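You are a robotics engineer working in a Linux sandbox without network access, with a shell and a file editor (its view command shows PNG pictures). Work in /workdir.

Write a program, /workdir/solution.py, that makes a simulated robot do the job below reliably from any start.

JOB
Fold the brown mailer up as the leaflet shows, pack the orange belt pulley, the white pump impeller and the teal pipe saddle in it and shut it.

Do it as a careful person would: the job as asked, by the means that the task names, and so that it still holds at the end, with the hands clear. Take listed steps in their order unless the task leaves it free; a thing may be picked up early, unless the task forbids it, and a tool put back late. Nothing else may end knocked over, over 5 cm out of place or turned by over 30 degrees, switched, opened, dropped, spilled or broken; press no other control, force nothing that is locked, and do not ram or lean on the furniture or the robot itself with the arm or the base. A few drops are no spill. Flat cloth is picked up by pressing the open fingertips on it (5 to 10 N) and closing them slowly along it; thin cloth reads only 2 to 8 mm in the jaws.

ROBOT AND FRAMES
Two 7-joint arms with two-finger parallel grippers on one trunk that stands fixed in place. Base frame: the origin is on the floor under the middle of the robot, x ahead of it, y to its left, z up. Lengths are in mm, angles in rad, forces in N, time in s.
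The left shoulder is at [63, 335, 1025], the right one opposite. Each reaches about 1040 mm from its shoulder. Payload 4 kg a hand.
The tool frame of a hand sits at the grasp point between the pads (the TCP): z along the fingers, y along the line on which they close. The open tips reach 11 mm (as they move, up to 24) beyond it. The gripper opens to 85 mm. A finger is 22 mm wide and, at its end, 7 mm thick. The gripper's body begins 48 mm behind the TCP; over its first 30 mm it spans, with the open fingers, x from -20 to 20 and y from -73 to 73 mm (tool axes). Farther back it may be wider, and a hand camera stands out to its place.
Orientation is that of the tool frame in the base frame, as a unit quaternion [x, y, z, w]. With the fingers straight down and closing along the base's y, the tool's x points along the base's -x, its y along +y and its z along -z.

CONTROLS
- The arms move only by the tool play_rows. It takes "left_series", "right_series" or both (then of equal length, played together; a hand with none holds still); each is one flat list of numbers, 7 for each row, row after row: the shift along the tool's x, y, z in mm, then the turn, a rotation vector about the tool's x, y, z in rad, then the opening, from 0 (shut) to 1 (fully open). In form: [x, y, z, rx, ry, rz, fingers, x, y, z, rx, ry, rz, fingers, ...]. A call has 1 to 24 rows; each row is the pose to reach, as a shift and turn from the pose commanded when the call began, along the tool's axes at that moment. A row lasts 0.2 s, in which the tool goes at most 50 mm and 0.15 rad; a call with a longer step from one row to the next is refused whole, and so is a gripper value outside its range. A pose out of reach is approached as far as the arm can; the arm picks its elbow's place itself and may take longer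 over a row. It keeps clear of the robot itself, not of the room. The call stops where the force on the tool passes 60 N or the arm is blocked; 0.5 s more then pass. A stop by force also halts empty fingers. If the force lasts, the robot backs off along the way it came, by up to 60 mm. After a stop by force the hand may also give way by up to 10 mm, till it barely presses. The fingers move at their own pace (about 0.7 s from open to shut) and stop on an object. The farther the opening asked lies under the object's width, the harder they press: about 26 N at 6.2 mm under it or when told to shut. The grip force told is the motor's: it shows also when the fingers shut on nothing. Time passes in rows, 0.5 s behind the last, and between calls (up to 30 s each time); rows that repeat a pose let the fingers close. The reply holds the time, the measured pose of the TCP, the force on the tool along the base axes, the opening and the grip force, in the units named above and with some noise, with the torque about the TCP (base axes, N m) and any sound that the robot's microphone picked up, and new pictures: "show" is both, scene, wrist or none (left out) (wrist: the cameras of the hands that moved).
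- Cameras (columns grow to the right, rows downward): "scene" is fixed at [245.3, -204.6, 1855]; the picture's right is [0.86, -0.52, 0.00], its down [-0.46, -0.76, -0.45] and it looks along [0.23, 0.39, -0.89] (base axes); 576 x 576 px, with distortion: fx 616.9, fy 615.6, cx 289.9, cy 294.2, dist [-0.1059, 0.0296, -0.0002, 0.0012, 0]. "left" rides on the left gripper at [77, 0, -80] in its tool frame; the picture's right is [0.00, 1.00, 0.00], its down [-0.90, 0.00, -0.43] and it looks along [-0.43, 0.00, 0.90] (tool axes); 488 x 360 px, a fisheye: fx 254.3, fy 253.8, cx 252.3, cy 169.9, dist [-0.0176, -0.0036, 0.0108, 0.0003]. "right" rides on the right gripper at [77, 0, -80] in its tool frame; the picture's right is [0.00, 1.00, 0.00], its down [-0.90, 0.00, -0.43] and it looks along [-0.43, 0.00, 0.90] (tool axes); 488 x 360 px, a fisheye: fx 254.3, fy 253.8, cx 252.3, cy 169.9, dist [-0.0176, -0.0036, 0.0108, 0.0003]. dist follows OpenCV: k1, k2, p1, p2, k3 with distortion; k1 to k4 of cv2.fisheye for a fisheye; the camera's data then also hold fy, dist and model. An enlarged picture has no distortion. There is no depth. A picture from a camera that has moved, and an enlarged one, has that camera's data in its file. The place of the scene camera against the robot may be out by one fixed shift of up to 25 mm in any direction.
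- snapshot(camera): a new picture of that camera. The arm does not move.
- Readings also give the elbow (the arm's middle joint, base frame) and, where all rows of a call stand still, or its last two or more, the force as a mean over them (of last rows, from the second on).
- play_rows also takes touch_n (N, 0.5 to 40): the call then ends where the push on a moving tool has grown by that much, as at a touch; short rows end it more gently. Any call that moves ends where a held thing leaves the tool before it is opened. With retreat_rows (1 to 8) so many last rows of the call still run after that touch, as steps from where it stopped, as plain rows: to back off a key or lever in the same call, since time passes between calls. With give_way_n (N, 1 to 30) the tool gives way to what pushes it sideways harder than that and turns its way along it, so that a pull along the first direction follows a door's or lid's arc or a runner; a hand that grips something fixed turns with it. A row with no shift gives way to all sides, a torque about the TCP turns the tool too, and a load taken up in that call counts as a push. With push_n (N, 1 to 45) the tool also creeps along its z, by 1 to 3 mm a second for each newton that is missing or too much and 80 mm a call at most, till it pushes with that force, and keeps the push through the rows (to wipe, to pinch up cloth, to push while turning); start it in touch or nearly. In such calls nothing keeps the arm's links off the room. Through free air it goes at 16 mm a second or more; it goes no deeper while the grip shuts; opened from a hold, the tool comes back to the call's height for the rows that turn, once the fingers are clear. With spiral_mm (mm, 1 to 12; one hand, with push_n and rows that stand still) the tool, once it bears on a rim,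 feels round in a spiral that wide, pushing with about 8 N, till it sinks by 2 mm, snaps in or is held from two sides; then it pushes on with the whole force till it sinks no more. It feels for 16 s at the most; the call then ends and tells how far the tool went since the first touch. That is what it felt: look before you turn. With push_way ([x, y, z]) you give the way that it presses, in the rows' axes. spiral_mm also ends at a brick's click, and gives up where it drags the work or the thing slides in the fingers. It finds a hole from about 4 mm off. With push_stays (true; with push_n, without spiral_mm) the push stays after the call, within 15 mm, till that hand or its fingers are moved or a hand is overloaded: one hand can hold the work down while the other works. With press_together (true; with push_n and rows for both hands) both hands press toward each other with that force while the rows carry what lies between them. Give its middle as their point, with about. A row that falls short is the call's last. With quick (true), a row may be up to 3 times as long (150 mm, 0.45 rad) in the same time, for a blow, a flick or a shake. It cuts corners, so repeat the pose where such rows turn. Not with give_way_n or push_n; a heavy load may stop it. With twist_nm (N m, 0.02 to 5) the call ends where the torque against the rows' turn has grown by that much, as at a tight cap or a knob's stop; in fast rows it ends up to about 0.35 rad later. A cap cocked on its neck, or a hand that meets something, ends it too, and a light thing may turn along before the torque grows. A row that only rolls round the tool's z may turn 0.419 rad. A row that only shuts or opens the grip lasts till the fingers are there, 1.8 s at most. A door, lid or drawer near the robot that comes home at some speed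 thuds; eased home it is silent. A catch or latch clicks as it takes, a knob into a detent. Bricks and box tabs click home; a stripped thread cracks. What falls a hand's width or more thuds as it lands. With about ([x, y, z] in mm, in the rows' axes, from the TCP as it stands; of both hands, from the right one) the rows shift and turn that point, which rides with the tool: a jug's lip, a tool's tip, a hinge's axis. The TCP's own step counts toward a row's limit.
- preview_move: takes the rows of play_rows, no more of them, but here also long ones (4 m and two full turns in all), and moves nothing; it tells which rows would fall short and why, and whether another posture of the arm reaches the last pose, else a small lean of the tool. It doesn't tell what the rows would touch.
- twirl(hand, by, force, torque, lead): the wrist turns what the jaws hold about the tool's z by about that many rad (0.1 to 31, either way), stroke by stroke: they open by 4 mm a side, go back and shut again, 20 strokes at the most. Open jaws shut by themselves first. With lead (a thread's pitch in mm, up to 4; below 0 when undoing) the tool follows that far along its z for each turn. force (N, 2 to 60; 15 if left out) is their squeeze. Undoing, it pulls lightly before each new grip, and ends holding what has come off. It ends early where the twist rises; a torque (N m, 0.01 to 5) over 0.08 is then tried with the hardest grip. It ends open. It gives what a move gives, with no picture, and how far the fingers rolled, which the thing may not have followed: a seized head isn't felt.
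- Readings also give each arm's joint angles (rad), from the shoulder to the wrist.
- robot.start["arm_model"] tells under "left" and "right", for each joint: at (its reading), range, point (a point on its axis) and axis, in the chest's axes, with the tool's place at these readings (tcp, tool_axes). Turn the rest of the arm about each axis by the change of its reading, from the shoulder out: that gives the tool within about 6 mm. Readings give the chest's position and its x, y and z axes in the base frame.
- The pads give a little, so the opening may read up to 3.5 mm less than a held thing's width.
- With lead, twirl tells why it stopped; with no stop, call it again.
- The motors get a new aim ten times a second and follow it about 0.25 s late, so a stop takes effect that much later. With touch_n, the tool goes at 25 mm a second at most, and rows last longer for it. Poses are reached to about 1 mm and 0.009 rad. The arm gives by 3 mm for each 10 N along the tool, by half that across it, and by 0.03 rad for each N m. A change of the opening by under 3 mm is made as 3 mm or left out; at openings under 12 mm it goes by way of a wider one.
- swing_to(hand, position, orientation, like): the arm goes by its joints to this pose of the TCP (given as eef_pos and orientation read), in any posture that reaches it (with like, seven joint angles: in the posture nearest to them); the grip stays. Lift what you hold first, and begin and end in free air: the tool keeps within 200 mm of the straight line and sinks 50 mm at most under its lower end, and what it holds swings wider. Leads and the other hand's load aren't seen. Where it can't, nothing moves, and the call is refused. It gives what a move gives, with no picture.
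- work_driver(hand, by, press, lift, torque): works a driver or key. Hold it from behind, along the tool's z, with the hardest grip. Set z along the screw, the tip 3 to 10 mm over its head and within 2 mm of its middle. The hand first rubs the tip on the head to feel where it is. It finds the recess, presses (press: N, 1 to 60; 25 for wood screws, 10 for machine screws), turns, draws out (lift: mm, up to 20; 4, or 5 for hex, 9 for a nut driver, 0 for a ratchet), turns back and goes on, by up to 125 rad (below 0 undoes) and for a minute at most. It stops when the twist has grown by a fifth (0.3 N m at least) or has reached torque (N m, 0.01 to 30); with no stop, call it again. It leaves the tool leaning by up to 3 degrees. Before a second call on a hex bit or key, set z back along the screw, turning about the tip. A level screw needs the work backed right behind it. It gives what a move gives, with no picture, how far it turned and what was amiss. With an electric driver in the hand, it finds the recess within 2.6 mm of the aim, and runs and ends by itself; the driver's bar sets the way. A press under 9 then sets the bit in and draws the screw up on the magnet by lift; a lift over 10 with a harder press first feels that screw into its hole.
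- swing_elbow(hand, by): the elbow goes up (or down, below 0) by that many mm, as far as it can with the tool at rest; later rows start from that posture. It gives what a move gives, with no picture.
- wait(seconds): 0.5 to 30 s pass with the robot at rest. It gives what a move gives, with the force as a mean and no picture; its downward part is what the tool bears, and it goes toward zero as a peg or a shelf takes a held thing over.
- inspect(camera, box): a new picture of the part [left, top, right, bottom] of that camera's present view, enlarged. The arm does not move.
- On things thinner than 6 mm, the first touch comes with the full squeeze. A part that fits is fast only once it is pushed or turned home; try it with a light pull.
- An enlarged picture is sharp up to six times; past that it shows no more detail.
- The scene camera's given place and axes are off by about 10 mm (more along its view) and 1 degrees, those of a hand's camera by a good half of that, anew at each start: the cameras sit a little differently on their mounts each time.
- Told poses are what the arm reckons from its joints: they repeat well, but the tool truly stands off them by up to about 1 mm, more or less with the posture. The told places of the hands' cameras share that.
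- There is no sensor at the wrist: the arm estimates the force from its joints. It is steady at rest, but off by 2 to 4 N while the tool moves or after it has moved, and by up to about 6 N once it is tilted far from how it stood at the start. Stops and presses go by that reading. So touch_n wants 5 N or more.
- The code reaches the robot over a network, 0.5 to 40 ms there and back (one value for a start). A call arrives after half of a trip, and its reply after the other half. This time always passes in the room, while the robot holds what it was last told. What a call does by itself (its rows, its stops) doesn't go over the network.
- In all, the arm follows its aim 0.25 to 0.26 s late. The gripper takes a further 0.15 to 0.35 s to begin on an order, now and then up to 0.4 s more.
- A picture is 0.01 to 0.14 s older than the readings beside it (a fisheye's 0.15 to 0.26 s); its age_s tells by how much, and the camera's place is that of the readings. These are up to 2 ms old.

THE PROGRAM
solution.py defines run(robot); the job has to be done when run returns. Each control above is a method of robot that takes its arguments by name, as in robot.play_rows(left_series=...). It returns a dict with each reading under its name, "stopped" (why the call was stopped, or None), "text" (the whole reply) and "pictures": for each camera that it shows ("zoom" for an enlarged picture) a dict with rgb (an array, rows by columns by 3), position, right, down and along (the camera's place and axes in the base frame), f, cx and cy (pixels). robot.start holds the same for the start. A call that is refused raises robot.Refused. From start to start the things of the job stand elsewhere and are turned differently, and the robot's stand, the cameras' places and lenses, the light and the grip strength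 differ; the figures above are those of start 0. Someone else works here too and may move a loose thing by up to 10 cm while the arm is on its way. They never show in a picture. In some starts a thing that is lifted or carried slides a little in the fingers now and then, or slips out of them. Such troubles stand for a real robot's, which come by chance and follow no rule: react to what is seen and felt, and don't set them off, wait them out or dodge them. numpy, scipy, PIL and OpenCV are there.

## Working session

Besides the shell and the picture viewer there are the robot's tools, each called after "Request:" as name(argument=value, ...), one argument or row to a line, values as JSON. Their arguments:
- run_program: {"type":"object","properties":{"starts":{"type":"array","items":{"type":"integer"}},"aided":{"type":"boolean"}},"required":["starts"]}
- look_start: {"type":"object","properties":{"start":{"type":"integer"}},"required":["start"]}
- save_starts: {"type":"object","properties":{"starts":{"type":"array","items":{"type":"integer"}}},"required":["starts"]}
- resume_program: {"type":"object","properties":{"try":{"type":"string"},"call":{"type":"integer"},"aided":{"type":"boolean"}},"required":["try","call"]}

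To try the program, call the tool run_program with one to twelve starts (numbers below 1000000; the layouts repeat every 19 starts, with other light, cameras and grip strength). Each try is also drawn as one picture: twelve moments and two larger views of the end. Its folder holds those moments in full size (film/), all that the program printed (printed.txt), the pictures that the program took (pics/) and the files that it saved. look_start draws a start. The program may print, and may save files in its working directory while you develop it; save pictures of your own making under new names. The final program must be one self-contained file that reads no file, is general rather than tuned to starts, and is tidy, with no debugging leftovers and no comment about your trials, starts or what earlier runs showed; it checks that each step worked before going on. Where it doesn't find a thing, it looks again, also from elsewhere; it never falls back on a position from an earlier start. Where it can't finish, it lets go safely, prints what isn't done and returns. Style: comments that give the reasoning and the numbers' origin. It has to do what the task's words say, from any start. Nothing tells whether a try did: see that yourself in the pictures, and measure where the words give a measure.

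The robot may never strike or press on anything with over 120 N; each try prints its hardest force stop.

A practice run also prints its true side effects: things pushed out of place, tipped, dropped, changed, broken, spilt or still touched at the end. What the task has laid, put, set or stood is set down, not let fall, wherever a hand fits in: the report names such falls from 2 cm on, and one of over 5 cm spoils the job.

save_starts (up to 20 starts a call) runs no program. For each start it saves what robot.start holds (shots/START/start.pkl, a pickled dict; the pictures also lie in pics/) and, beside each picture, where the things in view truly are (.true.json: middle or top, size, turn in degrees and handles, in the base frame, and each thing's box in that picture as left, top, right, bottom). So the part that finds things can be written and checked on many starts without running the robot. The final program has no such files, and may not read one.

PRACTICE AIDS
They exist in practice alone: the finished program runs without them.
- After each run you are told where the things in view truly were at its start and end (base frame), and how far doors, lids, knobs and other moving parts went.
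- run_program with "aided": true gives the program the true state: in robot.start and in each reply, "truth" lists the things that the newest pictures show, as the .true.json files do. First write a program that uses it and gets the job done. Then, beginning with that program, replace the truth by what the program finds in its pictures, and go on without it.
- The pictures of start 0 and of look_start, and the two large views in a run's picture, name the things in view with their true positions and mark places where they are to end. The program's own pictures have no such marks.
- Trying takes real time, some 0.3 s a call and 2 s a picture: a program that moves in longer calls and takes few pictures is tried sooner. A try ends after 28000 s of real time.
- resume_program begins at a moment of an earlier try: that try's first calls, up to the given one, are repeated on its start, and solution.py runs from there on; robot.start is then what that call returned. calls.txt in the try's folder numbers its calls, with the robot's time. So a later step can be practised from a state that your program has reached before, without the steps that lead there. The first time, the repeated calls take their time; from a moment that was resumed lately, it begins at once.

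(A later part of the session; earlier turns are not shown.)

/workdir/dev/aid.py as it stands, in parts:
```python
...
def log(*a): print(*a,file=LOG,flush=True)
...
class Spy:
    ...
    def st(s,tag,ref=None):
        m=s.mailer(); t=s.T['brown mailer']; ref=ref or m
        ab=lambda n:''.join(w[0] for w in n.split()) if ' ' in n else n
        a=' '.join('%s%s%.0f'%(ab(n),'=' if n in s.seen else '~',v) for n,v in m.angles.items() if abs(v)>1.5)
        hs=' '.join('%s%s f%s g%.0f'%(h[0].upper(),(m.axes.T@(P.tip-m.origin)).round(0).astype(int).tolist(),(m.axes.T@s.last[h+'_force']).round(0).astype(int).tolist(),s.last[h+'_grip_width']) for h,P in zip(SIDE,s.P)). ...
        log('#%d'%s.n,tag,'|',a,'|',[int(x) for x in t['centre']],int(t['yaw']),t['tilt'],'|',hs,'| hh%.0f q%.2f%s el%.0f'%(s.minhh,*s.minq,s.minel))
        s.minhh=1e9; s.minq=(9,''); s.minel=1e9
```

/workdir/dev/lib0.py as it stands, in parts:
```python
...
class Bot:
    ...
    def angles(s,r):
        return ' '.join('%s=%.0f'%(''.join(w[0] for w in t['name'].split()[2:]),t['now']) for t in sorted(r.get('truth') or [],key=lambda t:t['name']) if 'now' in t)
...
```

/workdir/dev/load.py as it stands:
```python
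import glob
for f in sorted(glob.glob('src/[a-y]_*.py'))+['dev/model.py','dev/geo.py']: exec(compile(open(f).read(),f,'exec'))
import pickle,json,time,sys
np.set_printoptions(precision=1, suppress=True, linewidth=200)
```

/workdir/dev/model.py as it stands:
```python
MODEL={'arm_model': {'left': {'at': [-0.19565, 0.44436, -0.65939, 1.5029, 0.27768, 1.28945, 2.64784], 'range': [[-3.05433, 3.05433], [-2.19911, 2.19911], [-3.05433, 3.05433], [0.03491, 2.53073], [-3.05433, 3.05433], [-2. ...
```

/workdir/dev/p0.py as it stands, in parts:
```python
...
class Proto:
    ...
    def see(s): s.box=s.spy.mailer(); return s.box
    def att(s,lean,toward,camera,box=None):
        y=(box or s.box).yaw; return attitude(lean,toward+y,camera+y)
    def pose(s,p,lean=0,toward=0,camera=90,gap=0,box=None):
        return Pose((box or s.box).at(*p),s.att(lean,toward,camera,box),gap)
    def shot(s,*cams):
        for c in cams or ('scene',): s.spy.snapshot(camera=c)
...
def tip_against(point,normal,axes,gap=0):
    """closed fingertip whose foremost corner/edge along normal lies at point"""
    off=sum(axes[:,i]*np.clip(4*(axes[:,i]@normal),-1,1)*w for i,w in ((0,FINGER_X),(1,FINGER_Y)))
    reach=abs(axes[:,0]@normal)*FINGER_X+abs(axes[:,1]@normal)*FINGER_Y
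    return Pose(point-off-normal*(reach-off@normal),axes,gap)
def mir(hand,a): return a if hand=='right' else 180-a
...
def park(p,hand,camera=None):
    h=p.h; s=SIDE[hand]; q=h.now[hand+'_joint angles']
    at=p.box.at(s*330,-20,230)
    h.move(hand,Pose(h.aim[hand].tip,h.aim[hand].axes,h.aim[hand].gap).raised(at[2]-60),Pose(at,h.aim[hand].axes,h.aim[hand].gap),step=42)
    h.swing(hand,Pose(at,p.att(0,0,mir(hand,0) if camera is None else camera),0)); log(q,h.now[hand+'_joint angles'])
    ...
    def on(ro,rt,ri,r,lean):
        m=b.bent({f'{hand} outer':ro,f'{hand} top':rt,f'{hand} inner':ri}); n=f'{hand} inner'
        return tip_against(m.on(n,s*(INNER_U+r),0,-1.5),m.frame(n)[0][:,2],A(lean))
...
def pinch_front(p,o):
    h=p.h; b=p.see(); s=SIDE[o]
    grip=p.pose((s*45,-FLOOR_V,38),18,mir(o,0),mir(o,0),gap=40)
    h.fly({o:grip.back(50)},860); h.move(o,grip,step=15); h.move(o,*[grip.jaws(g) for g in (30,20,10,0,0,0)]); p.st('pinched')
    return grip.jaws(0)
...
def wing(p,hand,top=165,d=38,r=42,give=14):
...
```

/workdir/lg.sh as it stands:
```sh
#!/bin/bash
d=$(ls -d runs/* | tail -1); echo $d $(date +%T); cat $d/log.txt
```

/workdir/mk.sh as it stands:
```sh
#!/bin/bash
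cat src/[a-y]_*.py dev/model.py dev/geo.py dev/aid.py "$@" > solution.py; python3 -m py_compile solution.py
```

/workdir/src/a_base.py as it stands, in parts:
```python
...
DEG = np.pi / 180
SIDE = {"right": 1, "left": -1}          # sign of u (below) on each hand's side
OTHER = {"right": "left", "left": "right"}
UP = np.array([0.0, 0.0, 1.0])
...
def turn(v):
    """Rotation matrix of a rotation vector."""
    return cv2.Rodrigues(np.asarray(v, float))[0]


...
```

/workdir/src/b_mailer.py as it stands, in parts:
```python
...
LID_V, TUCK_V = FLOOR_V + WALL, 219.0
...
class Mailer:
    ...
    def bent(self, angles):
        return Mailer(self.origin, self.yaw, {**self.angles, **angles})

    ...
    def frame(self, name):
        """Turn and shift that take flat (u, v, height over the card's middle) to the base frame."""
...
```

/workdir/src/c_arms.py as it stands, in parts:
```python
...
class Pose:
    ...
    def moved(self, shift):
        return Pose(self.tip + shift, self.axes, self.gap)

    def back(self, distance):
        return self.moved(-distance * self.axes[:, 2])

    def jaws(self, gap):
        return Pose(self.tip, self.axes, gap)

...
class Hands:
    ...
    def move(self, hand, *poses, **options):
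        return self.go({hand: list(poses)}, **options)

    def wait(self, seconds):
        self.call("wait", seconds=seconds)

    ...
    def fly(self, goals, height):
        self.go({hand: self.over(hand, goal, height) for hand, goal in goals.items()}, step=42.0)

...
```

```bash
cd /workdir && ./lg.sh | cut -c1-300
```

```text
runs/046_start15 03:49:32
[0.599, 0.695, -0.543, 1.504, 0.632, 0.998, 1.763] [0.009, 0.298, -0.522, 1.724, 0.159, 1.162, -0.592]
[-1.021, 0.539, -1.063, 1.719, 0.508, 1.189, 2.978] [-0.73, 0.305, -0.422, 1.696, 0.133, 1.162, -2.854]
#156 pinched | front=90 back=89 lid=7 rfe=90 rbe=89 ro=90 rt=94 ri=85 lfe=93 lbe=92 | [445, 158, 742] -91 0 | R[45,-50,38] f[0,-2,-1] g3 L[-330,-20,231] f[0,-1,-2] g0 | hh73 q0.05l7 el1335
#157 lifted | front=90 back=89 lid=7 rfe=90 rbe=89 ro=90 rt=94 ri=85 lfe~93 lbe~92 | [445, 156, 760] -91 12 | R[52,-50,46] f[-2,-2,-1] g3 L[-264,1,12] f[2,2,-1] g0 | hh310 q0.62r4 el1186
#158 under | front=90 back=89 lid~7 rfe=90 rbe=89 ro=90 rt=94 ri=85 lfe~93 lbe~92 | [444, 156, 760] -91 12 | R[52,-50,46] f[-2,-1,-2] g3 L[-214,1,12] f[0,1,1] g0 | hh261 q0.62r4 el1196
#159 down | front=90 back=89 lid~7 rfe=90 rbe=89 ro=90 rt=94 ri=85 lfe~93 lbe~92 lo=25 lt=7 li=6 | [445, 158, 742] -91 0 | R[45,-50,38] f[-2,-2,1] g3 L[-201,1,56] f[0,1,0] g0 | hh237 q0.72l7 el1232
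#160 up | front=90 back~89 lid=6 rfe=90 rbe=89 ro=90 rt=94 ri=85 lfe~93 lbe~92 lo=90 lt=37 li=13 | [446, 157, 741] -91 0 | R[45,-51,38] f[2,0,2] g3 L[-47,-1,109] f[-2,1,0] g0 | hh94 q0.58l4 el1285
#161 pre | front=90 back=89 lid~6 rfe=90 rbe~89 ro=90 rt=94 ri=86 lfe=89 lbe=90 lo=89 lt=98 li=41 | [446, 159, 742] -91 0 | R[45,-51,38] f[-2,-2,1] g3 L[-45,3,40] f[3,-1,1] g0 | hh63 q0.27l7 el1337
#163 back | front=90 back=89 lid~6 rfe=90 rbe=89 ro=90 rt=94 ri=86 lfe~89 lbe~89 lo=49 lt=55 li=21 | [445, 158, 742] -91 0 | R[45,-50,38] f[0,-1,4] g3 L[-130,0,125] f[2,2,-1] g0 | hh64 q0.27l7 el1306
#164 away | front=90 back=89 lid~6 rfe=90 rbe=89 ro=90 rt=94 ri=86 lfe~89 lbe~89 lo=49 lt=55 li=21 | [445, 158, 742] -91 0 | R[45,-50,38] f[0,-1,3] g3 L[-177,0,81] f[0,3,0] g64 | hh201 q0.79r4 el1266
#165 touch | front=90 back~89 lid~6 rfe=90 rbe~89 ro=90 rt=94 ri=86 lfe=89 lbe=89 lo=54 lt=67 li=23 | [445, 158, 742] -91 0 | R[45,-50,38] f[-1,-1,2] g3 L[-112,0,58] f[2,2,0] g69 | hh134 q0.67l4 el1254
#166 65 | front=90 back~89 lid~6 rfe=90 rbe~89 ro=90 rt=94 ri=86 lfe=89 lbe=89 lo=63 lt=58 li=22 | [445, 158, 742] -91 0 | R[45,-50,38] f[-1,-3,3] g3 L[-92,0,75] f[-1,2,-1] g69 | hh117 q0.64l4 el1269
#167 90 | front=90 back~89 lid~6 rfe=90 rbe~89 ro=90 rt=94 ri=86 lfe=89 lbe=89 lo=88 lt=56 li=21 | [445, 158, 742] -91 0 | R[46,-50,38] f[-1,-3,2] g3 L[-68,0,76] f[0,2,-1] g69 | hh92 q0.56l4 el1294
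#168 l25 | front=90 back~89 lid~6 rfe=90 rbe~89 ro=90 rt=94 ri=86 lfe=89 lbe=89 lo=88 lt=70 li=24 | [445, 158, 742] -91 0 | R[45,-50,38] f[-1,-1,-1] g3 L[-61,1,59] f[0,1,-1] g64 | hh74 q0.39l4 el1337
#169 l0 | front=90 back=89 lid~6 rfe=90 rbe~89 ro=90 rt=94 ri=86 lfe=90 lbe=90 lo=88 lt=93 li=32 | [445, 158, 742] -91 0 | R[46,-50,38] f[1,-2,3] g3 L[-63,0,40] f[1,1,-2] g58 | hh46 q-0.01l7 el1337
#170 g44 | front=90 back=89 lid~6 rfe=90 rbe~89 ro=90 rt=94 ri=86 lfe=90 lbe=90 lo=90 lt=99 li=42 | [445, 158, 741] -91 0 | R[45,-50,38] f[-1,-2,5] g3 L[-69,0,29] f[2,3,0] g44 | hh50 q0.11l7 el1337
#171 g30 | front=90 back~89 lid~6 rfe=90 rbe=89 ro=90 rt=94 ri=86 lfe=90 lbe=90 lo=90 lt=99 li=57 | [445, 158, 742] -91 0 | R[45,-50,38] f[-3,-1,3] g3 L[-76,1,26] f[1,1,-1] g29 | hh57 q0.24l7 el1337
#172 g18 | front=90 back~89 lid~6 rfe=90 rbe=89 ro=90 rt=94 ri=86 lfe=89 lbe=89 lo=89 lt=92 li=72 | [445, 159, 741] -91 0 | R[46,-50,38] f[-1,-2,2] g3 L[-79,1,24] f[5,0,2] g23 | hh61 q0.28l4 el1337
#173 g14 | front=90 back~89 lid~6 rfe=90 rbe=89 ro=90 rt=94 ri=86 lfe=89 lbe=89 lo=89 lt=80 li=88 | [445, 159, 741] -91 0 | R[45,-50,38] f[-3,-2,1] g3 L[-81,1,25] f[4,1,2] g19 | hh63 q0.28l4 el1337
#174 shut | front=90 back~89 lid~6 rfe=90 rbe~89 ro=90 rt=94 ri=86 lfe=90 lbe=90 lo=90 lt=71 li=109 | [445, 158, 741] -91 0 | R[45,-50,38] f[-2,-2,1] g3 L[-85,1,25] f[2,-2,8] g9 | hh67 q0.28l4 el1337
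#175 open | front=90 back~89 lid~6 rfe=90 rbe=89 ro=90 rt=94 ri=86 lfe=90 lbe~90 lo=90 lt=80 li=99 | [445, 158, 742] -91 0 | R[46,-50,38] f[0,-2,4] g3 L[-85,-17,101] f[1,-1,-2] g30 | hh46 q0.24l7 el1337
#176 free | front~90 back~89 lid~6 rfe=90 rbe~89 ro=90 rt=94 ri=86 lfe=90 lbe=90 lo=90 lt=80 li=99 | [445, 158, 741] -91 0 | R[64,-50,95] f[0,-1,1] g30 L[-86,-17,100] f[1,0,-2] g30 | hh80 q0.24l7 el1370
   #178 heard: click
#178 pressed | front~90 back~89 lid=5 rfe=90 rbe~89 ro=90 rt=94 ri=86 lfe=90 lbe=90 lo=90 lt=95 li=85 | [445, 158, 742] -91 0 | R[64,-51,95] f[-1,-2,1] g30 L[-84,-4,72] f[0,-5,26] g0 | hh79 q0.30l4 el1369
#179 off | front=90 back~89 lid=5 rfe=90 rbe=90 ro=90 rt=94 ri=86 lfe~90 lbe~90 lo~90 lt=95 li~85 | [445, 158, 742] -91 0 | R[64,-50,95] f[-1,-1,1] g30 L[-84,-5,130] f[2,0,-1] g0 | hh75 q0.23l7 el1369
#184 pinched | front=90 back=89 lid=5 rfe=90 rbe=90 ro=90 rt=94 ri=86 lfe=90 lbe~90 lo~90 lt~95 li=85 | [445, 158, 742] -91 0 | R[45,-50,38] f[-2,-4,-2] g3 L[-300,0,200] f[3,0,-1] g0 | hh282 q0.75l7 el1337
#187 left wing 40 | front=90 back~89 lid~5 rfe=90 rbe=90 ro=90 rt=93 ri=86 lfe~90 lbe=90 lw=30 lo=90 lt=94 li=85 | [444, 158, 742] -90 0 | R[45,-51,38] f[-1,-4,0] g3 L[-112,33,96] f[0,4,1] g0 | hh165 q0.20l6 el1220
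#188 left wing 100 | front=91 back~89 lid~5 rfe=90 rbe~90 ro=90 rt=93 ri=86 lfe=90 lbe=90 lw=96 lo=90 lt=94 li=85 | [445, 157, 743] -91 1 | R[45,-50,38] f[1,-3,0] g3 L[-77,3,100] f[-3,1,1] g0 | hh121 q0.57l4 el1313
#189 left wing 140 | front=90 back~89 lid=5 rfe=90 rbe~90 ro=90 rt=93 ri=86 lfe~90 lbe=90 lw=145 lo=90 lt=94 li=85 | [446, 157, 742] -92 0 | R[45,-50,38] f[-1,-2,2] g3 L[-50,17,103] f[0,1,2] g0 | hh100 q0.45l4 el1328
#190 left wing 165 | front=90 back~89 lid=3 rfe=90 rbe=89 ro=90 rt=93 ri=86 lfe~90 lbe=89 lw=172 lo~90 lt=94 li=85 | [446, 157, 742] -91 0 | R[44,-51,38] f[-2,-1,0] g3 L[-36,34,108] f[0,0,0] g0 | hh91 q0.42l4 el1335
#192 rel | front=90 back=89 lid~3 rfe=90 rbe=89 ro=90 rt=93 ri=86 lfe~90 lbe=90 lw=102 lo=90 lt=94 li~85 | [445, 158, 742] -91 0 | R[45,-50,38] f[0,-2,0] g3 L[-150,20,111] f[-1,2,-1] g0 | hh91 q0.42l4 el1287
[-0.276, 0.892, 0.393, 1.663, -0.922, 1.573, -1.995] [-0.756, 0.319, -0.466, 1.691, 0.157, 1.169, 0.272]
#202 pinched | front=90 back=89 lid=11 rfe=90 rbe~89 ro~90 rt~93 ri=88 lfe=90 lbe=89 lw=102 lo=90 lt=91 li=88 | [471, 150, 741] -101 0 | R[293,25,200] f[0,-1,-1] g0 L[-40,-86,37] f[1,1,-1] g0 | hh207 q0.08l6 el1287
#205 right wing 40 | front=90 back~89 lid~11 rfe~90 rbe=90 ro=90 rt=91 ri=88 lfe=90 lbe~89 lw=102 lo=90 lt=91 li=88 | [459, 154, 741] -111 0 | R[105,59,93] f[0,-1,-3] g0 L[-25,-79,37] f[1,1,-1] g0 | hh176 q0.33l4 el1063
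#206 right wing 100 | front=90 back~89 lid=14 rfe~90 rbe=90 ro=90 rt=91 ri=88 lfe=90 lbe~89 lw~102 lo=90 lt=91 li=88 | [446, 164, 741] -122 0 | R[69,56,96] f[0,-3,-3] g0 L[-8,-66,37] f[2,1,-1] g0 | hh130 q0.33l4 el1283
#207 right wing 140 | front=90 back=91 lid=14 rfe~90 rbe=90 ro~90 rt=91 ri=89 lfe=90 lbe~89 lw~102 lo=90 lt=91 li=88 | [445, 164, 741] -124 0 | R[36,62,100] f[0,-2,-3] g0 L[-6,-65,37] f[2,1,-1] g0 | hh112 q0.33l4 el1311
#208 right wing 165 | front=90 back=91 lid=14 rfe=90 rbe~90 ro~90 rt=91 ri~89 lfe=90 lbe~89 lw~102 lo=90 lt=91 li=88 | [445, 164, 741] -124 0 | R[17,74,106] f[-2,-1,-4] g0 L[-6,-65,37] f[2,1,0] g0 | hh111 q0.33l4 el1320
#210 rel | front=90 back~91 lid=14 rfe=90 rbe~90 ro~90 rt=91 ri=89 lfe=90 lbe~89 lw=101 lo=90 lt=91 li=88 | [445, 164, 741] -125 0 | R[126,107,106] f[-1,-2,-3] g0 L[-5,-65,37] f[2,1,-1] g0 | hh111 q0.33l4 el1162
[-0.583, 1.253, -1.244, 2.07, 1.112, 0.19, 1.831] [-0.017, 0.241, -0.574, 1.803, 0.143, 1.14, -0.803]
[-0.239, 0.424, -0.325, 2.15, -0.319, 0.599, -1.344] [-0.613, 0.492, -0.466, 1.44, 0.22, 1.264, 0.321]
#218 end | front~90 back~91 lid~14 rfe~90 rbe=90 ro=90 rt=91 ri~89 lfe=90 lbe~89 lw=101 lo=90 lt=91 li=88 | [456, 159, 741] -129 0 | R[298,154,230] f[1,-4,0] g0 L[-285,-155,229] f[-1,1,0] g0 | hh214 q0.37r4 el1124
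```

```bash
cd /workdir
cat >> dev/p0.py <<'EOF'
def close(p,hand,u=-30):
    h=p.h; o=OTHER[hand]; s=SIDE[hand]; b=p.see(); k=dict(loose=True)
    hold=p.pose((-s*93,0,69),30,mir(o,0),mir(hand,0))
    h.fly({o:hold.moved(UP*15)},900); h.move(o,hold.moved(-UP*10),step=5); p.st('held')
    def at(th,ta):
        phi=th+ta; lean=np.interp(phi,[0,168],[20,-25]); A=turn(b.axes[:,0]*-lean*DEG)@p.att(15,mir(hand,0),mir(hand,0))
        m=b.bent({'lid':th+90-b.angles['back'],'tuck':ta}); r=44+6.6*np.clip((90-phi-lean)/15,-1,1)
        return tip_against(m.on('tuck',s*u,TUCK_V+r,-1.5),m.frame('tuck')[0][:,2],A)
    h.fly({hand:at(-12,0)},1010)
    for qs in (((0,0),(12,3),(25,7)),((35,12),(45,18)),((52,26),(56,35)),((57,45),(56,55)),((53,68),(50,80)),((48,92),(46,105)),((45,112),(46,118)),((52,118),(58,116),(62,114))):
        h.move(hand,*[at(*q) for q in qs],step=8); p.st(str(qs[-1]))
    p.shot(hand)
    h.move(hand,h.aim[hand].moved(b.axes@[0,-15,5]),h.aim[hand].moved(b.axes@[0,-15,70]),step=10,**k); p.st('off')
    def top(th):
        m=b.bent({'lid':th+90-b.angles['back']}); return tip_against(m.on('lid',s*u,LID_V+85,-1.5),m.frame('lid')[0][:,2],p.att(15,mir(hand,0),mir(hand,0)))
    h.move(hand,top(45),step=20)
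    for a in (70,80,90,94):
        h.move(hand,top(a),step=6); p.st('top%d'%a)
    h.wait(10)
    h.move(hand,top(90).moved(UP*60),step=8); p.st('rel')
    h.move(o,hold.back(80)); h.wait(10); p.st('end'); p.shot(hand,'scene')
EOF
cat > dev/e21.py <<'EOF'
def run(robot):
    p=Proto(robot,192,{'right':0,'left':0}); h=p.h; k=dict(loose=True); b=p.box; grip=h.aim['right']
    h.move('right',grip.jaws(30),grip.jaws(30),grip.jaws(30),grip.jaws(30).back(60),**k)
    h.fly({'right':p.pose((300,-50,200),0,0,90),'left':p.pose((-250,-90,150),18,180,180)},900)
    grip=pinch_front(p,'left')
    wing(p,'right',160)
    h.move('left',grip.jaws(30),grip.jaws(30),grip.jaws(30),grip.jaws(30).back(60),**k)
    h.fly({'left':p.pose((-250,-50,150),18,180,0)},900)
    park(p,'right',0); p.shot(); p.st('end')
    close(p,'right')
EOF
./mk.sh dev/p0.py dev/e21.py
```

```text
(no output)
```

Request:
resume_program(
  try="runs/046_start15",
  call=192,
  aided=true,
)

```text
start 15: the program crashed; ended at 503 s after 2 calls; force stops 0; side effects: none; picture: runs/047_start15/film.png
truly, at the start (base frame, mm): brown mailer middle [479.0, 160.0, 741.0], turned -87.0 degrees; orange belt pulley middle [561.0, -141.0, 752.0], turned -89.0 degrees; brown mailer inside top [483.0, 160.0, 743.0], turned -87.0 degrees; white pump impeller middle [631.0, -139.0, 752.0], turned -89.0 degrees; teal pipe saddle middle [701.0, -137.0, 752.0], turned -89.0 degrees; brown mailer left outer wall middle [472.0, 282.0, 741.0], turned to -0.0 degrees (shut 90.0, open 0.0); brown mailer left back ear middle [556.0, 272.0, 741.0], turned to 0.0 degrees (shut 90.0, open 0.0); brown mailer back wall middle [564.0, 165.0, 741.0], turned to -0.0 degrees (shut 90.0, open 0.0); brown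 mailer left wall top middle [469.0, 320.0, 741.0], turned to -0.0 degrees (shut 90.0, open 0.0); brown mailer left front ear middle [389.0, 262.0, 741.0], turned to -0.0 degrees (shut 90.0, open 0.0); brown mailer front wall middle [394.0, 155.0, 741.0], turned to 0.0 degrees (shut 90.0, open 0.0); grey order tray middle [631.0, -139.0, 744.0], turned -89.0 degrees; brown mailer left inner wall middle [467.0, 356.0, 741.0], turned to -0.0 degrees (shut 90.0, open 0.0); brown mailer right inner wall middle [491.0, -36.0, 741.0], turned to -0.0 degrees (shut 90.0, open 0.0); brown mailer left lid wing middle [642.0, 272.0, 741.0], turned to 0.0 degrees (shut 90.0, open 0.0); brown mailer lid middle [648.0, 170.0, 741.0], turned to -0.0 degrees (shut 90.0, open 0.0)
truly, at the end (base frame, mm): brown mailer middle [445.0, 158.0, 741.0], turned -91.0 degrees; orange belt pulley middle [561.0, -141.0, 752.0], turned -89.0 degrees; brown mailer inside top [449.0, 158.0, 743.0], turned -91.0 degrees; white pump impeller middle [631.0, -139.0, 752.0], turned -89.0 degrees; teal pipe saddle middle [701.0, -137.0, 752.0], turned -89.0 degrees; brown mailer left lid wing middle [471.0, 229.0, 857.0], turned to 101.7 degrees (shut 90.0, open 0.0); brown mailer left wall top middle [446.0, 243.0, 809.0], turned to 94.5 degrees (shut 90.0, open 0.0); brown mailer left outer wall middle [446.0, 246.0, 776.0], turned to 89.6 degrees (shut 90.0, open 0.0); brown mailer left front ear middle [418.0, 243.0, 774.0], turned to 89.5 degrees (shut 90.0, open 0.0); brown mailer left inner wall middle [446.0, 239.0, 776.0], turned to 84.9 degrees (shut 90.0, open 0.0); brown mailer left back ear middle [476.0, 242.0, 774.0], turned to 89.5 degrees (shut 90.0, open 0.0); brown mailer tuck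 flap middle [488.0, 157.0, 939.0], turned to -0.0 degrees (shut 90.0, open 0.0); brown mailer lid middle [494.0, 157.0, 859.0], turned to 5.0 degrees (shut 90.0, open 0.0); brown mailer right lid wing middle [492.0, 55.0, 859.0], turned to 0.9 degrees (shut 90.0, open 0.0); brown mailer right wall top middle [443.0, 73.0, 809.0], turned to 93.4 degrees (shut 90.0, open 0.0); brown mailer front wall middle [393.0, 159.0, 775.0], turned to 90.0 degrees (shut 90.0, open 0.0)
truly, parts that move: brown mailer left outer wall turns from 90 (shut) to 0 (open) degrees: -0 at the start, -0 to 90.4 on the way, 89.6 at the end; brown mailer left back ear turns from 90 (shut) to 0 (open) degrees: 0 at the start, 0 to 91.7 on the way, 89.5 at the end; brown mailer back wall turns from 90 (shut) to 0 (open) degrees: -0 at the start, -0 to 89.3 on the way, 89.2 at the end; brown mailer left wall top turns from 90 (shut) to 0 (open) degrees: -0 at the start, -0.1 to 99 on the way, 94.5 at the end; brown mailer left front ear turns from 90 (shut) to 0 (open) degrees: -0 at the start, -0 to 93 on the way, 89.5 at the end; brown mailer front wall turns from 90 (shut) to 0 (open) degrees: 0 at the start, 0 to 91 on the way, 90 at the end; brown mailer left inner wall turns from 90 (shut) to 0 (open) degrees: -0 at the start, -0 to 108.8 on the way, 84.9 at the end; brown mailer right inner wall turns from 90 (shut) to 0 (open) degrees: -0 at the start, -0 to 86 on the way, 86 at the end
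Traceback (most recent call last):
  File "solution.py", line 630, in run
    h.fly({'right':p.pose((300,-50,200),0,0,90),'left':p.pose((-250,-90,150),18,180,180)},900)
    ~~~~~^^^^^^^^^^^^^^^^^^^^^^^^^^^^^^^^^^^^^^^^^^^^^^^^^^^^^^^^^^^^^^^^^^^^^^^^^^^^^^^^^^^^^
  File "solution.py", line 304, in fly
    self.go({hand: self.over(hand, goal, height) for hand, goal in goals.items()}, step=42.0)
    ~~~~~~~^^^^^^^^^^^^^^^^^^^^^^^^^^^^^^^^^^^^^^^^^^^^^^^^^^^^^^^^^^^^^^^^^^^^^^^^^^^^^^^^^^
  File "solution.py", line 269, in go
    raise Trouble(stopped)
<run_path>.Trouble: left hand out of reach, approached as far as the arm can: row 15 (row 15: joint 6, 7 at its end (1 is at the shoulder); short by 1.0 mm and 0.07 rad)
```

```bash
cd /workdir && ./lg.sh | sed -E 's/ (rfe|rbe|lfe|lbe|ro|lo|rt|lt|ri|li)[=~][0-9]+//g' | cut -c1-300
```

```text
runs/047_start15 03:54:00
   #194 left hand out of reach, approached as far as the arm can: row 15 (row 15: joint 6, 7 at its end (1 is at the shoulder); short by 1.0 mm and 0.07 rad)
```

```bash
cd /workdir && cat > dev/e21.py <<'EOF'
def run(robot):
    p=Proto(robot,192,{'right':0,'left':0}); h=p.h; k=dict(loose=True); b=p.box; grip=h.aim['right']
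    h.move('right',grip.jaws(30),grip.jaws(30),grip.jaws(30),grip.jaws(30).back(60),**k)
    h.fly({'right':p.pose((300,-50,200),0,0,90)},900)
    park(p,'left',90); h.fly({'left':p.pose((-250,-90,150),18,180,180)},900)
    grip=pinch_front(p,'left')
    wing(p,'right',160)
    h.move('left',grip.jaws(30),grip.jaws(30),grip.jaws(30),grip.jaws(30).back(60),**k)
    h.fly({'left':p.pose((-250,-50,150),18,180,0)},900)
    park(p,'right',90); p.shot(); p.st('end')
    close(p,'right')
EOF
./mk.sh dev/p0.py dev/e21.py; cat > lg.sh <<'EOF'
#!/bin/bash
d=$(ls -d runs/* | tail -1); echo $d $(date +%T)
if [ "$1" = s ]; then sed -E 's/ (rfe|rbe|lfe|lbe|ro|lo|rt|lt|ri|li)[=~][0-9]+//g' $d/log.txt | cut -c1-300; else cut -c1-300 $d/log.txt; fi
EOF
```

```text
(no output)
```

Request:
resume_program(
  try="runs/046_start15",
  call=192,
  aided=true,
)

```text
start 15: the program ran to its end; ended at 629 s after 49 calls; force stops 0; side effects: parcel flap is still touched; picture: runs/048_start15/film.png
truly, at the start (base frame, mm): brown mailer middle [479.0, 160.0, 741.0], turned -87.0 degrees; orange belt pulley middle [561.0, -141.0, 752.0], turned -89.0 degrees; brown mailer inside top [483.0, 160.0, 743.0], turned -87.0 degrees; white pump impeller middle [631.0, -139.0, 752.0], turned -89.0 degrees; teal pipe saddle middle [701.0, -137.0, 752.0], turned -89.0 degrees; brown mailer left outer wall middle [472.0, 282.0, 741.0], turned to -0.0 degrees (shut 90.0, open 0.0); brown mailer left back ear middle [556.0, 272.0, 741.0], turned to 0.0 degrees (shut 90.0, open 0.0); brown mailer back wall middle [564.0, 165.0, 741.0], turned to -0.0 degrees (shut 90.0, open 0.0); brown mailer left wall top middle [469.0, 320.0, 741.0], turned to -0.0 degrees (shut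 90.0, open 0.0); brown mailer left front ear middle [389.0, 262.0, 741.0], turned to -0.0 degrees (shut 90.0, open 0.0); brown mailer front wall middle [394.0, 155.0, 741.0], turned to 0.0 degrees (shut 90.0, open 0.0); grey order tray middle [631.0, -139.0, 744.0], turned -89.0 degrees; brown mailer left inner wall middle [467.0, 356.0, 741.0], turned to -0.0 degrees (shut 90.0, open 0.0); brown mailer right inner wall middle [491.0, -36.0, 741.0], turned to -0.0 degrees (shut 90.0, open 0.0); brown mailer left lid wing middle [642.0, 272.0, 741.0], turned to 0.0 degrees (shut 90.0, open 0.0); brown mailer lid middle [648.0, 170.0, 741.0], turned to -0.0 degrees (shut 90.0, open 0.0)
truly, at the end (base frame, mm): brown mailer middle [455.0, 161.0, 742.0], turned -129.0 degrees; orange belt pulley middle [561.0, -141.0, 752.0], turned -89.0 degrees; brown mailer inside top [458.0, 158.0, 743.0], turned -129.0 degrees; white pump impeller middle [631.0, -139.0, 752.0], turned -89.0 degrees; teal pipe saddle middle [701.0, -137.0, 752.0], turned -89.0 degrees; brown mailer tuck flap middle [409.0, 197.0, 881.0], turned to -0.2 degrees (shut 90.0, open 0.0); brown mailer lid middle [462.0, 155.0, 837.0], turned to 55.7 degrees (shut 90.0, open 0.0); brown mailer left lid wing middle [497.0, 220.0, 816.0], turned to 101.3 degrees (shut 90.0, open 0.0); brown mailer left wall top middle [508.0, 227.0, 810.0], turned to 90.1 degrees (shut 90.0, open 0.0); brown mailer front wall middle [415.0, 193.0, 775.0], turned to 90.1 degrees (shut 90.0, open 0.0); brown mailer left front ear middle [486.0, 245.0, 774.0], turned to 90.0 degrees (shut 90.0, open 0.0); brown mailer left inner wall middle [506.0, 224.0, 776.0], turned to 89.3 degrees (shut 90.0, open 0.0); brown mailer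 left outer wall middle [511.0, 230.0, 776.0], turned to 89.6 degrees (shut 90.0, open 0.0); brown mailer back wall middle [495.0, 129.0, 776.0], turned to 91.1 degrees (shut 90.0, open 0.0); brown mailer right wall top middle [402.0, 94.0, 809.0], turned to 94.9 degrees (shut 90.0, open 0.0); brown mailer right lid wing middle [401.0, 74.0, 841.0], turned to -11.9 degrees (shut 90.0, open 0.0)
truly, parts that move: brown mailer left outer wall turns from 90 (shut) to 0 (open) degrees: -0 at the start, -0 to 90.3 on the way, 89.6 at the end; brown mailer left back ear turns from 90 (shut) to 0 (open) degrees: 0 at the start, 0 to 0 on the way, 0 at the end; brown mailer back wall turns from 90 (shut) to 0 (open) degrees: -0 at the start, -0 to 91.1 on the way, 91.1 at the end; brown mailer left wall top turns from 90 (shut) to 0 (open) degrees: -0 at the start, -0 to 94.5 on the way, 90.1 at the end; brown mailer left front ear turns from 90 (shut) to 0 (open) degrees: -0 at the start, -0 to 90 on the way, 90 at the end; brown mailer front wall turns from 90 (shut) to 0 (open) degrees: 0 at the start, 0 to 90.2 on the way, 90.1 at the end; brown mailer left inner wall turns from 90 (shut) to 0 (open) degrees: -0 at the start, -0 to 89.3 on the way, 89.3 at the end; brown mailer right inner wall turns from 90 (shut) to 0 (open) degrees: -0 at the start, -0 to 89.4 on the way, 84.4 at the end
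```

```bash
cd /workdir && ./lg.sh s
```

```text
runs/048_start15 03:56:56
[-0.276, 0.892, 0.393, 1.663, -0.922, 1.573, -1.995] [-0.735, 0.305, -0.426, 1.7, 0.134, 1.159, 0.288]
#201 pinched | front=89 back=89 lid=12 lw=102 | [473, 148, 741] -100 0 | R[299,-32,200] f[-1,-1,0] g0 L[-42,-87,38] f[1,1,-1] g0 | hh198 q0.08l6 el1287
#205 right wing 40 | front=89 back~89 lid~12 lw=102 | [461, 153, 741] -110 0 | R[106,58,93] f[0,-1,-2] g0 L[-25,-80,38] f[1,1,0] g0 | hh177 q0.33l4 el1081
#206 right wing 100 | front=90 back~89 lid=14 lw~102 | [446, 164, 741] -122 0 | R[69,58,95] f[-1,-1,-2] g0 L[-7,-66,38] f[1,1,0] g0 | hh131 q0.33l4 el1259
#207 right wing 140 | front=90 back=91 lid=14 lw~102 | [446, 164, 741] -123 0 | R[38,63,100] f[-1,-1,-4] g0 L[-6,-66,38] f[2,2,0] g0 | hh114 q0.33l4 el1298
#208 right wing 160 | front=90 back=91 lid=14 lw~102 | [446, 164, 741] -123 0 | R[23,73,105] f[0,-1,-4] g0 L[-6,-66,38] f[2,2,0] g0 | hh112 q0.33l4 el1309
#210 rel | front=90 back=91 lid=14 lw=101 | [446, 164, 741] -123 0 | R[130,106,105] f[0,-1,-3] g0 L[-6,-66,38] f[2,2,0] g0 | hh112 q0.33l4 el1165
[-0.581, 1.244, -1.23, 2.04, 0.878, 0.202, 2.07] [-0.005, 0.253, -0.546, 1.785, 0.145, 1.147, -0.766]
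#217 end | front=90 back=91 lid=14 lw=101 | [458, 160, 741] -127 0 | R[304,152,230] f[1,-4,-2] g0 L[-200,-139,151] f[2,1,0] g0 | hh217 q0.38l4 el1149
#219 held | front=90 back=91 lid=14 lw=101 | [458, 160, 741] -127 0 | R[304,151,230] f[1,-3,0] g0 L[-94,0,66] f[-1,-2,13] g0 | hh337 q0.75r4 el1208
#221 (25, 7) | front=90 back=91 lid=25 tuck=2 lw=101 | [458, 160, 741] -127 0 | R[-38,-8,203] f[0,-3,-1] g0 L[-95,0,66] f[-1,-1,13] g0 | hh12 q0.07r7 el1208
#222 (45, 18) | front=90 back=91 lid=48 tuck=4 lw=101 | [458, 160, 741] -127 0 | R[-41,-55,164] f[2,-1,1] g0 L[-95,0,66] f[-1,-1,13] g0 | hh25 q0.05r7 el1208
#223 (56, 35) | front=90 back=91 lid=66 tuck=4 rw=-10 lw=101 | [458, 160, 741] -127 0 | R[-41,-74,127] f[-2,-1,0] g0 L[-95,0,66] f[-1,-1,13] g0 | hh33 q0.06r7 el1208
#224 (56, 55) | front=90 back=91 lid=71 tuck=4 rw=-13 lw=101 | [458, 160, 741] -127 0 | R[-42,-72,113] f[1,-1,2] g0 L[-95,0,66] f[-1,-1,13] g0 | hh35 q0.07r7 el1208
#225 (50, 80) | front=90 back=91 lid=72 tuck=4 rw=-13 lw=101 | [458, 160, 741] -127 0 | R[-41,-60,110] f[-2,-5,1] g0 L[-95,0,66] f[-1,-1,13] g0 | hh34 q0.08r7 el1208
#226 (46, 105) | front=90 back=91 lid=72 tuck=2 rw=-14 lw=101 | [458, 160, 741] -127 0 | R[-39,-46,105] f[-1,-5,-1] g0 L[-95,0,65] f[-1,0,13] g0 | hh35 q0.10r7 el1208
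#227 (46, 118) | front=90 back=91 lid=74 rw=-15 lw=101 | [458, 160, 741] -127 0 | R[-37,-38,101] f[-2,-3,0] g0 L[-95,0,65] f[-1,0,13] g0 | hh35 q0.11r7 el1208
#228 (62, 114) | front=90 back=91 lid=88 rw~-15 lw=101 | [458, 160, 741] -127 0 | R[-36,-45,77] f[0,1,3] g0 L[-95,0,65] f[-1,0,13] g0 | hh46 q0.10r7 el1195
#230 off | front=90 back=91 lid=58 rw=-9 lw=101 | [456, 160, 741] -128 0 | R[-37,-60,146] f[1,-3,-2] g0 L[-95,0,65] f[-1,0,12] g0 | hh49 q0.08r7 el1208
#232 top70 | front=90 back=91 lid=70 rw=-13 lw=101 | [456, 160, 741] -129 0 | R[-41,-19,100] f[1,-1,1] g0 L[-96,-2,65] f[-1,0,12] g0 | hh20 q0.42r7 el1208
#233 top80 | front=90 back=91 lid=80 rw~-13 lw=101 | [456, 160, 741] -129 0 | R[-41,-25,86] f[-1,1,1] g0 L[-96,-2,65] f[-1,0,12] g0 | hh14 q0.42r7 el1208
#234 top90 | front=90 back=91 lid=88 rw~-13 lw=101 | [456, 160, 741] -129 0 | R[-41,-30,75] f[1,2,7] g0 L[-96,-2,65] f[-1,0,12] g0 | hh10 q0.42r7 el1208
#235 top94 | front=90 back=91 lid=88 rw~-13 lw=101 | [456, 160, 741] -129 0 | R[-41,-30,75] f[4,3,14] g0 L[-96,-2,65] f[-1,0,12] g0 | hh10 q0.41r7 el1208
#237 rel | front=90 back=91 lid=55 rw=-12 lw=101 | [455, 161, 741] -129 0 | R[-41,-30,131] f[0,-2,-2] g0 L[-96,0,65] f[-1,-1,12] g0 | hh11 q0.37r7 el1208
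#239 end | front=90 back=91 lid=56 rw=-12 lw=101 | [455, 161, 742] -129 0 | R[-41,-31,131] f[1,-3,-2] g0 L[-134,-3,138] f[2,1,0] g0 | hh38 q0.37r7 el1235
```

```bash
cd /workdir
python3 - <<'EOF'
s=open('dev/p0.py').read()
s=s.replace("""    hold=p.pose((-s*93,0,69),30,mir(o,0),mir(hand,0))
    h.fly({o:hold.moved(UP*15)},900); h.move(o,hold.moved(-UP*10),step=5); p.st('held')
""","    hold=h.aim[o]\n")
s+='''def hold_side(p,o):
    h=p.h; s=SIDE[o]; p.see()
    hold=p.pose((s*92,0,69),30,mir(o,0),mir(o,180))
    h.fly({o:hold.back(40)},900); h.move(o,hold.moved(UP*6),step=15); h.move(o,hold.moved(-UP*17),step=5); p.st('held')
'''
open('dev/p0.py','w').write(s)
EOF
cat > dev/e21.py <<'EOF'
def run(robot):
    p=Proto(robot,192,{'right':0,'left':0}); h=p.h; k=dict(loose=True); b=p.box; grip=h.aim['right']
    h.move('right',grip.jaws(30),grip.jaws(30),grip.jaws(30),grip.jaws(30).back(60),**k)
    h.fly({'right':p.pose((300,-50,200),0,0,90)},900)
    park(p,'left',90); hold_side(p,'left')
    wing(p,'right',160)
    park(p,'right',90); p.shot(); p.st('end')
    close(p,'right',0)
EOF
./mk.sh dev/p0.py dev/e21.py
```

```text
(no output)
```

Request:
resume_program(
  try="runs/046_start15",
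  call=192,
  aided=true,
)

```text
start 15: the program crashed; ended at 569 s after 22 calls; force stops 0; side effects: parcel left side is still touched; parcel left roll is still touched; picture: runs/049_start15/film.png
truly, at the start (base frame, mm): brown mailer middle [479.0, 160.0, 741.0], turned -87.0 degrees; orange belt pulley middle [561.0, -141.0, 752.0], turned -89.0 degrees; brown mailer inside top [483.0, 160.0, 743.0], turned -87.0 degrees; white pump impeller middle [631.0, -139.0, 752.0], turned -89.0 degrees; teal pipe saddle middle [701.0, -137.0, 752.0], turned -89.0 degrees; brown mailer left outer wall middle [472.0, 282.0, 741.0], turned to -0.0 degrees (shut 90.0, open 0.0); brown mailer left back ear middle [556.0, 272.0, 741.0], turned to 0.0 degrees (shut 90.0, open 0.0); brown mailer back wall middle [564.0, 165.0, 741.0], turned to -0.0 degrees (shut 90.0, open 0.0); brown mailer left wall top middle [469.0, 320.0, 741.0], turned to -0.0 degrees (shut 90.0, open 0.0); brown mailer left front ear middle [389.0, 262.0, 741.0], turned to -0.0 degrees (shut 90.0, open 0.0); brown mailer front wall middle [394.0, 155.0, 741.0], turned to 0.0 degrees (shut 90.0, open 0.0); grey order tray middle [631.0, -139.0, 744.0], turned -89.0 degrees; brown mailer left inner wall middle [467.0, 356.0, 741.0], turned to -0.0 degrees (shut 90.0, open 0.0); brown mailer right inner wall middle [491.0, -36.0, 741.0], turned to -0.0 degrees (shut 90.0, open 0.0); brown mailer left lid wing middle [642.0, 272.0, 741.0], turned to 0.0 degrees (shut 90.0, open 0.0); brown mailer lid middle [648.0, 170.0, 741.0], turned to -0.0 degrees (shut 90.0, open 0.0)
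truly, at the end (base frame, mm): brown mailer middle [446.0, 156.0, 741.0], turned -91.0 degrees; orange belt pulley middle [561.0, -141.0, 752.0], turned -89.0 degrees; brown mailer inside top [450.0, 156.0, 743.0], turned -91.0 degrees; brown mailer left wall top middle [448.0, 240.0, 809.0], turned to 94.1 degrees (shut 90.0, open 0.0); brown mailer left lid wing middle [471.0, 227.0, 857.0], turned to 101.6 degrees (shut 90.0, open 0.0); brown mailer left outer wall middle [448.0, 244.0, 776.0], turned to 90.4 degrees (shut 90.0, open 0.0); brown mailer left inner wall middle [448.0, 237.0, 776.0], turned to 85.5 degrees (shut 90.0, open 0.0); brown mailer left front ear middle [419.0, 241.0, 774.0], turned to 90.1 degrees (shut 90.0, open 0.0); brown mailer tuck flap middle [488.0, 155.0, 939.0], turned to -0.0 degrees (shut 90.0, open 0.0); brown mailer lid middle [494.0, 155.0, 859.0], turned to 4.9 degrees (shut 90.0, open 0.0); brown mailer back wall middle [498.0, 155.0, 776.0], turned to 89.6 degrees (shut 90.0, open 0.0); brown mailer front wall middle [394.0, 157.0, 775.0], turned to 90.0 degrees (shut 90.0, open 0.0); brown mailer right lid wing middle [468.0, 83.0, 857.0], turned to 100.6 degrees (shut 90.0, open 0.0); brown mailer right wall top middle [444.0, 71.0, 809.0], turned to 93.1 degrees (shut 90.0, open 0.0); brown mailer right inner wall middle [444.0, 75.0, 776.0], turned to 86.3 degrees (shut 90.0, open 0.0); brown mailer right back ear middle [473.0, 70.0, 774.0], turned to 89.5 degrees (shut 90.0, open 0.0)
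truly, parts that move: brown mailer left outer wall turns from 90 (shut) to 0 (open) degrees: -0 at the start, -0 to 90.4 on the way, 90.4 at the end; brown mailer left back ear turns from 90 (shut) to 0 (open) degrees: 0 at the start, 0 to 0 on the way, 0 at the end; brown mailer back wall turns from 90 (shut) to 0 (open) degrees: -0 at the start, -0 to 89.6 on the way, 89.6 at the end; brown mailer left wall top turns from 90 (shut) to 0 (open) degrees: -0 at the start, -0 to 94.5 on the way, 94.1 at the end; brown mailer left front ear turns from 90 (shut) to 0 (open) degrees: -0 at the start, -0 to 90.1 on the way, 90.1 at the end; brown mailer front wall turns from 90 (shut) to 0 (open) degrees: 0 at the start, 0 to 90 on the way, 90 at the end; brown mailer left inner wall turns from 90 (shut) to 0 (open) degrees: -0 at the start, -0 to 85.5 on the way, 85.5 at the end; brown mailer right inner wall turns from 90 (shut) to 0 (open) degrees: -0 at the start, -0 to 86.3 on the way, 86.3 at the end
Traceback (most recent call last):
  File "solution.py", line 637, in run
    close(p,'right',0)
    ~~~~~^^^^^^^^^^^^^
  File "solution.py", line 613, in close
    h.fly({hand:at(-12,0)},1010)
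    ~~~~~^^^^^^^^^^^^^^^^^^^^^^^
  File "solution.py", line 304, in fly
    self.go({hand: self.over(hand, goal, height) for hand, goal in goals.items()}, step=42.0)
    ~~~~~~~^^^^^^^^^^^^^^^^^^^^^^^^^^^^^^^^^^^^^^^^^^^^^^^^^^^^^^^^^^^^^^^^^^^^^^^^^^^^^^^^^^
  File "solution.py", line 269, in go
    raise Trouble(stopped)
<run_path>.Trouble: right hand out of reach, approached as far as the arm can: row 16 (row 16: joint 6 at its end (1 is at the shoulder); short by 16.0 mm and 0.07 rad)
```

```bash
cd /workdir && ./lg.sh s
```

```text
runs/049_start15 03:59:20
[-0.276, 0.892, 0.393, 1.663, -0.922, 1.573, -1.995] [-0.735, 0.311, -0.431, 1.695, 0.136, 1.166, 0.288]
#200 held | front=90 back=89 lid=5 lw=102 | [445, 158, 741] -91 0 | R[301,-50,200] f[1,-3,1] g0 L[-92,1,67] f[-2,-4,37] g0 | hh198 q0.08l6 el1287
#204 right wing 40 | front~90 back~89 lid=15 rw=35 lw=102 | [445, 157, 741] -91 0 | R[111,30,96] f[0,1,0] g0 L[-94,2,66] f[-3,-4,36] g0 | hh198 q0.55l4 el1065
#205 right wing 100 | front~90 back~89 lid=9 rw=100 lw=102 | [445, 157, 742] -91 0 | R[75,3,99] f[2,-2,-5] g0 L[-94,2,65] f[-4,-3,35] g0 | hh161 q0.52r4 el1207
#206 right wing 140 | front~90 back~89 lid=5 rw=149 lw=102 | [445, 157, 741] -91 0 | R[48,17,103] f[-2,-2,-3] g0 L[-94,2,65] f[-3,-2,34] g0 | hh135 q0.49r4 el1268
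#207 right wing 160 | front~90 back~89 lid=4 rw=171 lw=102 | [445, 157, 741] -91 0 | R[36,32,107] f[-1,-2,-3] g0 L[-94,2,65] f[-3,-3,34] g0 | hh123 q0.50r4 el1289
#209 rel | front~90 back~89 lid=5 rw=101 lw=102 | [446, 157, 741] -91 0 | R[149,19,109] f[-1,-1,-2] g0 L[-94,2,65] f[-3,-2,34] g0 | hh123 q0.50r4 el1107
[-0.567, 1.389, -1.382, 1.895, 0.817, 0.494, 2.257] [-0.016, 0.302, -0.555, 1.728, 0.173, 1.155, -0.611]
#213 end | front=90 back=90 lid=5 rw=101 lw=102 | [446, 156, 741] -91 0 | R[328,-21,230] f[0,-5,-1] g0 L[-95,2,65] f[-2,-2,33] g0 | hh341 q0.55l4 el1125
   #214 right hand out of reach, approached as far as the arm can: row 16 (row 16: joint 6 at its end (1 is at the shoulder); short by 16.0 mm and 0.07 rad)
```

```bash
cd /workdir && python3 -c "
exec(open('dev/load.py').read())
for h in SIDE: print(np.round(MODEL['arm_model'][h]['range'],2).tolist())
print(np.round(MODEL['arm_model']['right']['point']).tolist(), np.round(MODEL['arm_model']['right']['axis'],2).tolist(), MODEL['arm_model']['right']['at'])
"
sed -i 's/lean=np.interp(phi,\[0,168\],\[20,-25\])/lean=np.interp(phi,[0,168],[0,-25])/' dev/p0.py
cat > dev/e21.py <<'EOF'
def run(robot):
    p=Proto(robot,213,{'right':0,'left':0}); h=p.h; h.aim['left']=h.aim['left'].moved(-UP*12)
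    close(p,'right',0)
EOF
./mk.sh dev/p0.py dev/e21.py
```

```text
[[-3.05, 3.05], [-2.2, 2.2], [-3.05, 3.05], [0.03, 2.53], [-3.05, 3.05], [-2.04, 2.04], [-3.05, 3.05]]
[[-3.05, 3.05], [-2.2, 2.2], [-3.05, 3.05], [0.03, 2.53], [-3.05, 3.05], [-2.04, 2.04], [-3.05, 3.05]]
[[60.0, -330.0, -128.0], [60.0, -335.0, 0.0], [164.0, -350.0, 182.0], [266.0, -354.0, 366.0], [430.0, -232.0, 325.0], [516.0, -173.0, 303.0], [516.0, -173.0, 135.0]] [[0.0, 0.0, 1.0], [0.08, 1.0, 0.0], [-0.5, 0.04, -0.87], [-0.48, 0.82, 0.32], [-0.8, -0.56, 0.21], [-0.57, 0.82, -0.0], [-0.0, -0.0, 1.0]] [-0.08063, 0.525, -0.68626, 1.37061, 0.33179, 1.35944, 2.53265]
```

Request:
resume_program(
  try="runs/049_start15",
  call=213,
  aided=true,
)

```text
start 15: the program ran to its end; ended at 617 s after 22 calls; force stops 0; side effects: parcel flap is still touched; picture: runs/050_start15/film.png
truly, at the start (base frame, mm): brown mailer middle [479.0, 160.0, 741.0], turned -87.0 degrees; orange belt pulley middle [561.0, -141.0, 752.0], turned -89.0 degrees; brown mailer inside top [483.0, 160.0, 743.0], turned -87.0 degrees; white pump impeller middle [631.0, -139.0, 752.0], turned -89.0 degrees; teal pipe saddle middle [701.0, -137.0, 752.0], turned -89.0 degrees; brown mailer left outer wall middle [472.0, 282.0, 741.0], turned to -0.0 degrees (shut 90.0, open 0.0); brown mailer left back ear middle [556.0, 272.0, 741.0], turned to 0.0 degrees (shut 90.0, open 0.0); brown mailer back wall middle [564.0, 165.0, 741.0], turned to -0.0 degrees (shut 90.0, open 0.0); brown mailer left wall top middle [469.0, 320.0, 741.0], turned to -0.0 degrees (shut 90.0, open 0.0); brown mailer left front ear middle [389.0, 262.0, 741.0], turned to -0.0 degrees (shut 90.0, open 0.0); brown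 mailer front wall middle [394.0, 155.0, 741.0], turned to 0.0 degrees (shut 90.0, open 0.0); grey order tray middle [631.0, -139.0, 744.0], turned -89.0 degrees; brown mailer left inner wall middle [467.0, 356.0, 741.0], turned to -0.0 degrees (shut 90.0, open 0.0); brown mailer right inner wall middle [491.0, -36.0, 741.0], turned to -0.0 degrees (shut 90.0, open 0.0); brown mailer left lid wing middle [642.0, 272.0, 741.0], turned to 0.0 degrees (shut 90.0, open 0.0); brown mailer lid middle [648.0, 170.0, 741.0], turned to -0.0 degrees (shut 90.0, open 0.0)
truly, at the end (base frame, mm): brown mailer middle [446.0, 155.0, 741.0], turned -91.0 degrees; orange belt pulley middle [561.0, -141.0, 752.0], turned -89.0 degrees; brown mailer inside top [450.0, 155.0, 743.0], turned -91.0 degrees; white pump impeller middle [631.0, -139.0, 752.0], turned -89.0 degrees; teal pipe saddle middle [701.0, -137.0, 752.0], turned -89.0 degrees; brown mailer tuck flap middle [387.0, 157.0, 881.0], turned to 0.1 degrees (shut 90.0, open 0.0); brown mailer lid middle [454.0, 155.0, 837.0], turned to 55.8 degrees (shut 90.0, open 0.0); brown mailer left wall top middle [448.0, 240.0, 809.0], turned to 93.6 degrees (shut 90.0, open 0.0); brown mailer left lid wing middle [443.0, 227.0, 816.0], turned to 101.4 degrees (shut 90.0, open 0.0); brown mailer right lid wing middle [439.0, 83.0, 816.0], turned to 100.3 degrees (shut 90.0, open 0.0); brown mailer front wall middle [394.0, 156.0, 775.0], turned to 90.0 degrees (shut 90.0, open 0.0); brown mailer left outer wall middle [448.0, 244.0, 776.0], turned to 89.6 degrees (shut 90.0, open 0.0); brown mailer left inner wall middle [448.0, 236.0, 776.0], turned to 85.7 degrees (shut 90.0, open 0.0); brown mailer left front ear middle [419.0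, 241.0, 774.0], turned to 89.8 degrees (shut 90.0, open 0.0); brown mailer right wall top middle [444.0, 70.0, 809.0], turned to 92.9 degrees (shut 90.0, open 0.0); brown mailer back wall middle [497.0, 154.0, 776.0], turned to 91.1 degrees (shut 90.0, open 0.0)
truly, parts that move: brown mailer left outer wall turns from 90 (shut) to 0 (open) degrees: -0 at the start, -0 to 90.4 on the way, 89.6 at the end; brown mailer left back ear turns from 90 (shut) to 0 (open) degrees: 0 at the start, 0 to 0 on the way, 0 at the end; brown mailer back wall turns from 90 (shut) to 0 (open) degrees: -0 at the start, -0 to 91.1 on the way, 91.1 at the end; brown mailer left wall top turns from 90 (shut) to 0 (open) degrees: -0 at the start, -0 to 94.5 on the way, 93.6 at the end; brown mailer left front ear turns from 90 (shut) to 0 (open) degrees: -0 at the start, -0 to 90.1 on the way, 89.8 at the end; brown mailer front wall turns from 90 (shut) to 0 (open) degrees: 0 at the start, 0 to 90 on the way, 90 at the end; brown mailer left inner wall turns from 90 (shut) to 0 (open) degrees: -0 at the start, -0 to 85.7 on the way, 85.7 at the end; brown mailer right inner wall turns from 90 (shut) to 0 (open) degrees: -0 at the start, -0 to 86.4 on the way, 86.4 at the end
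```

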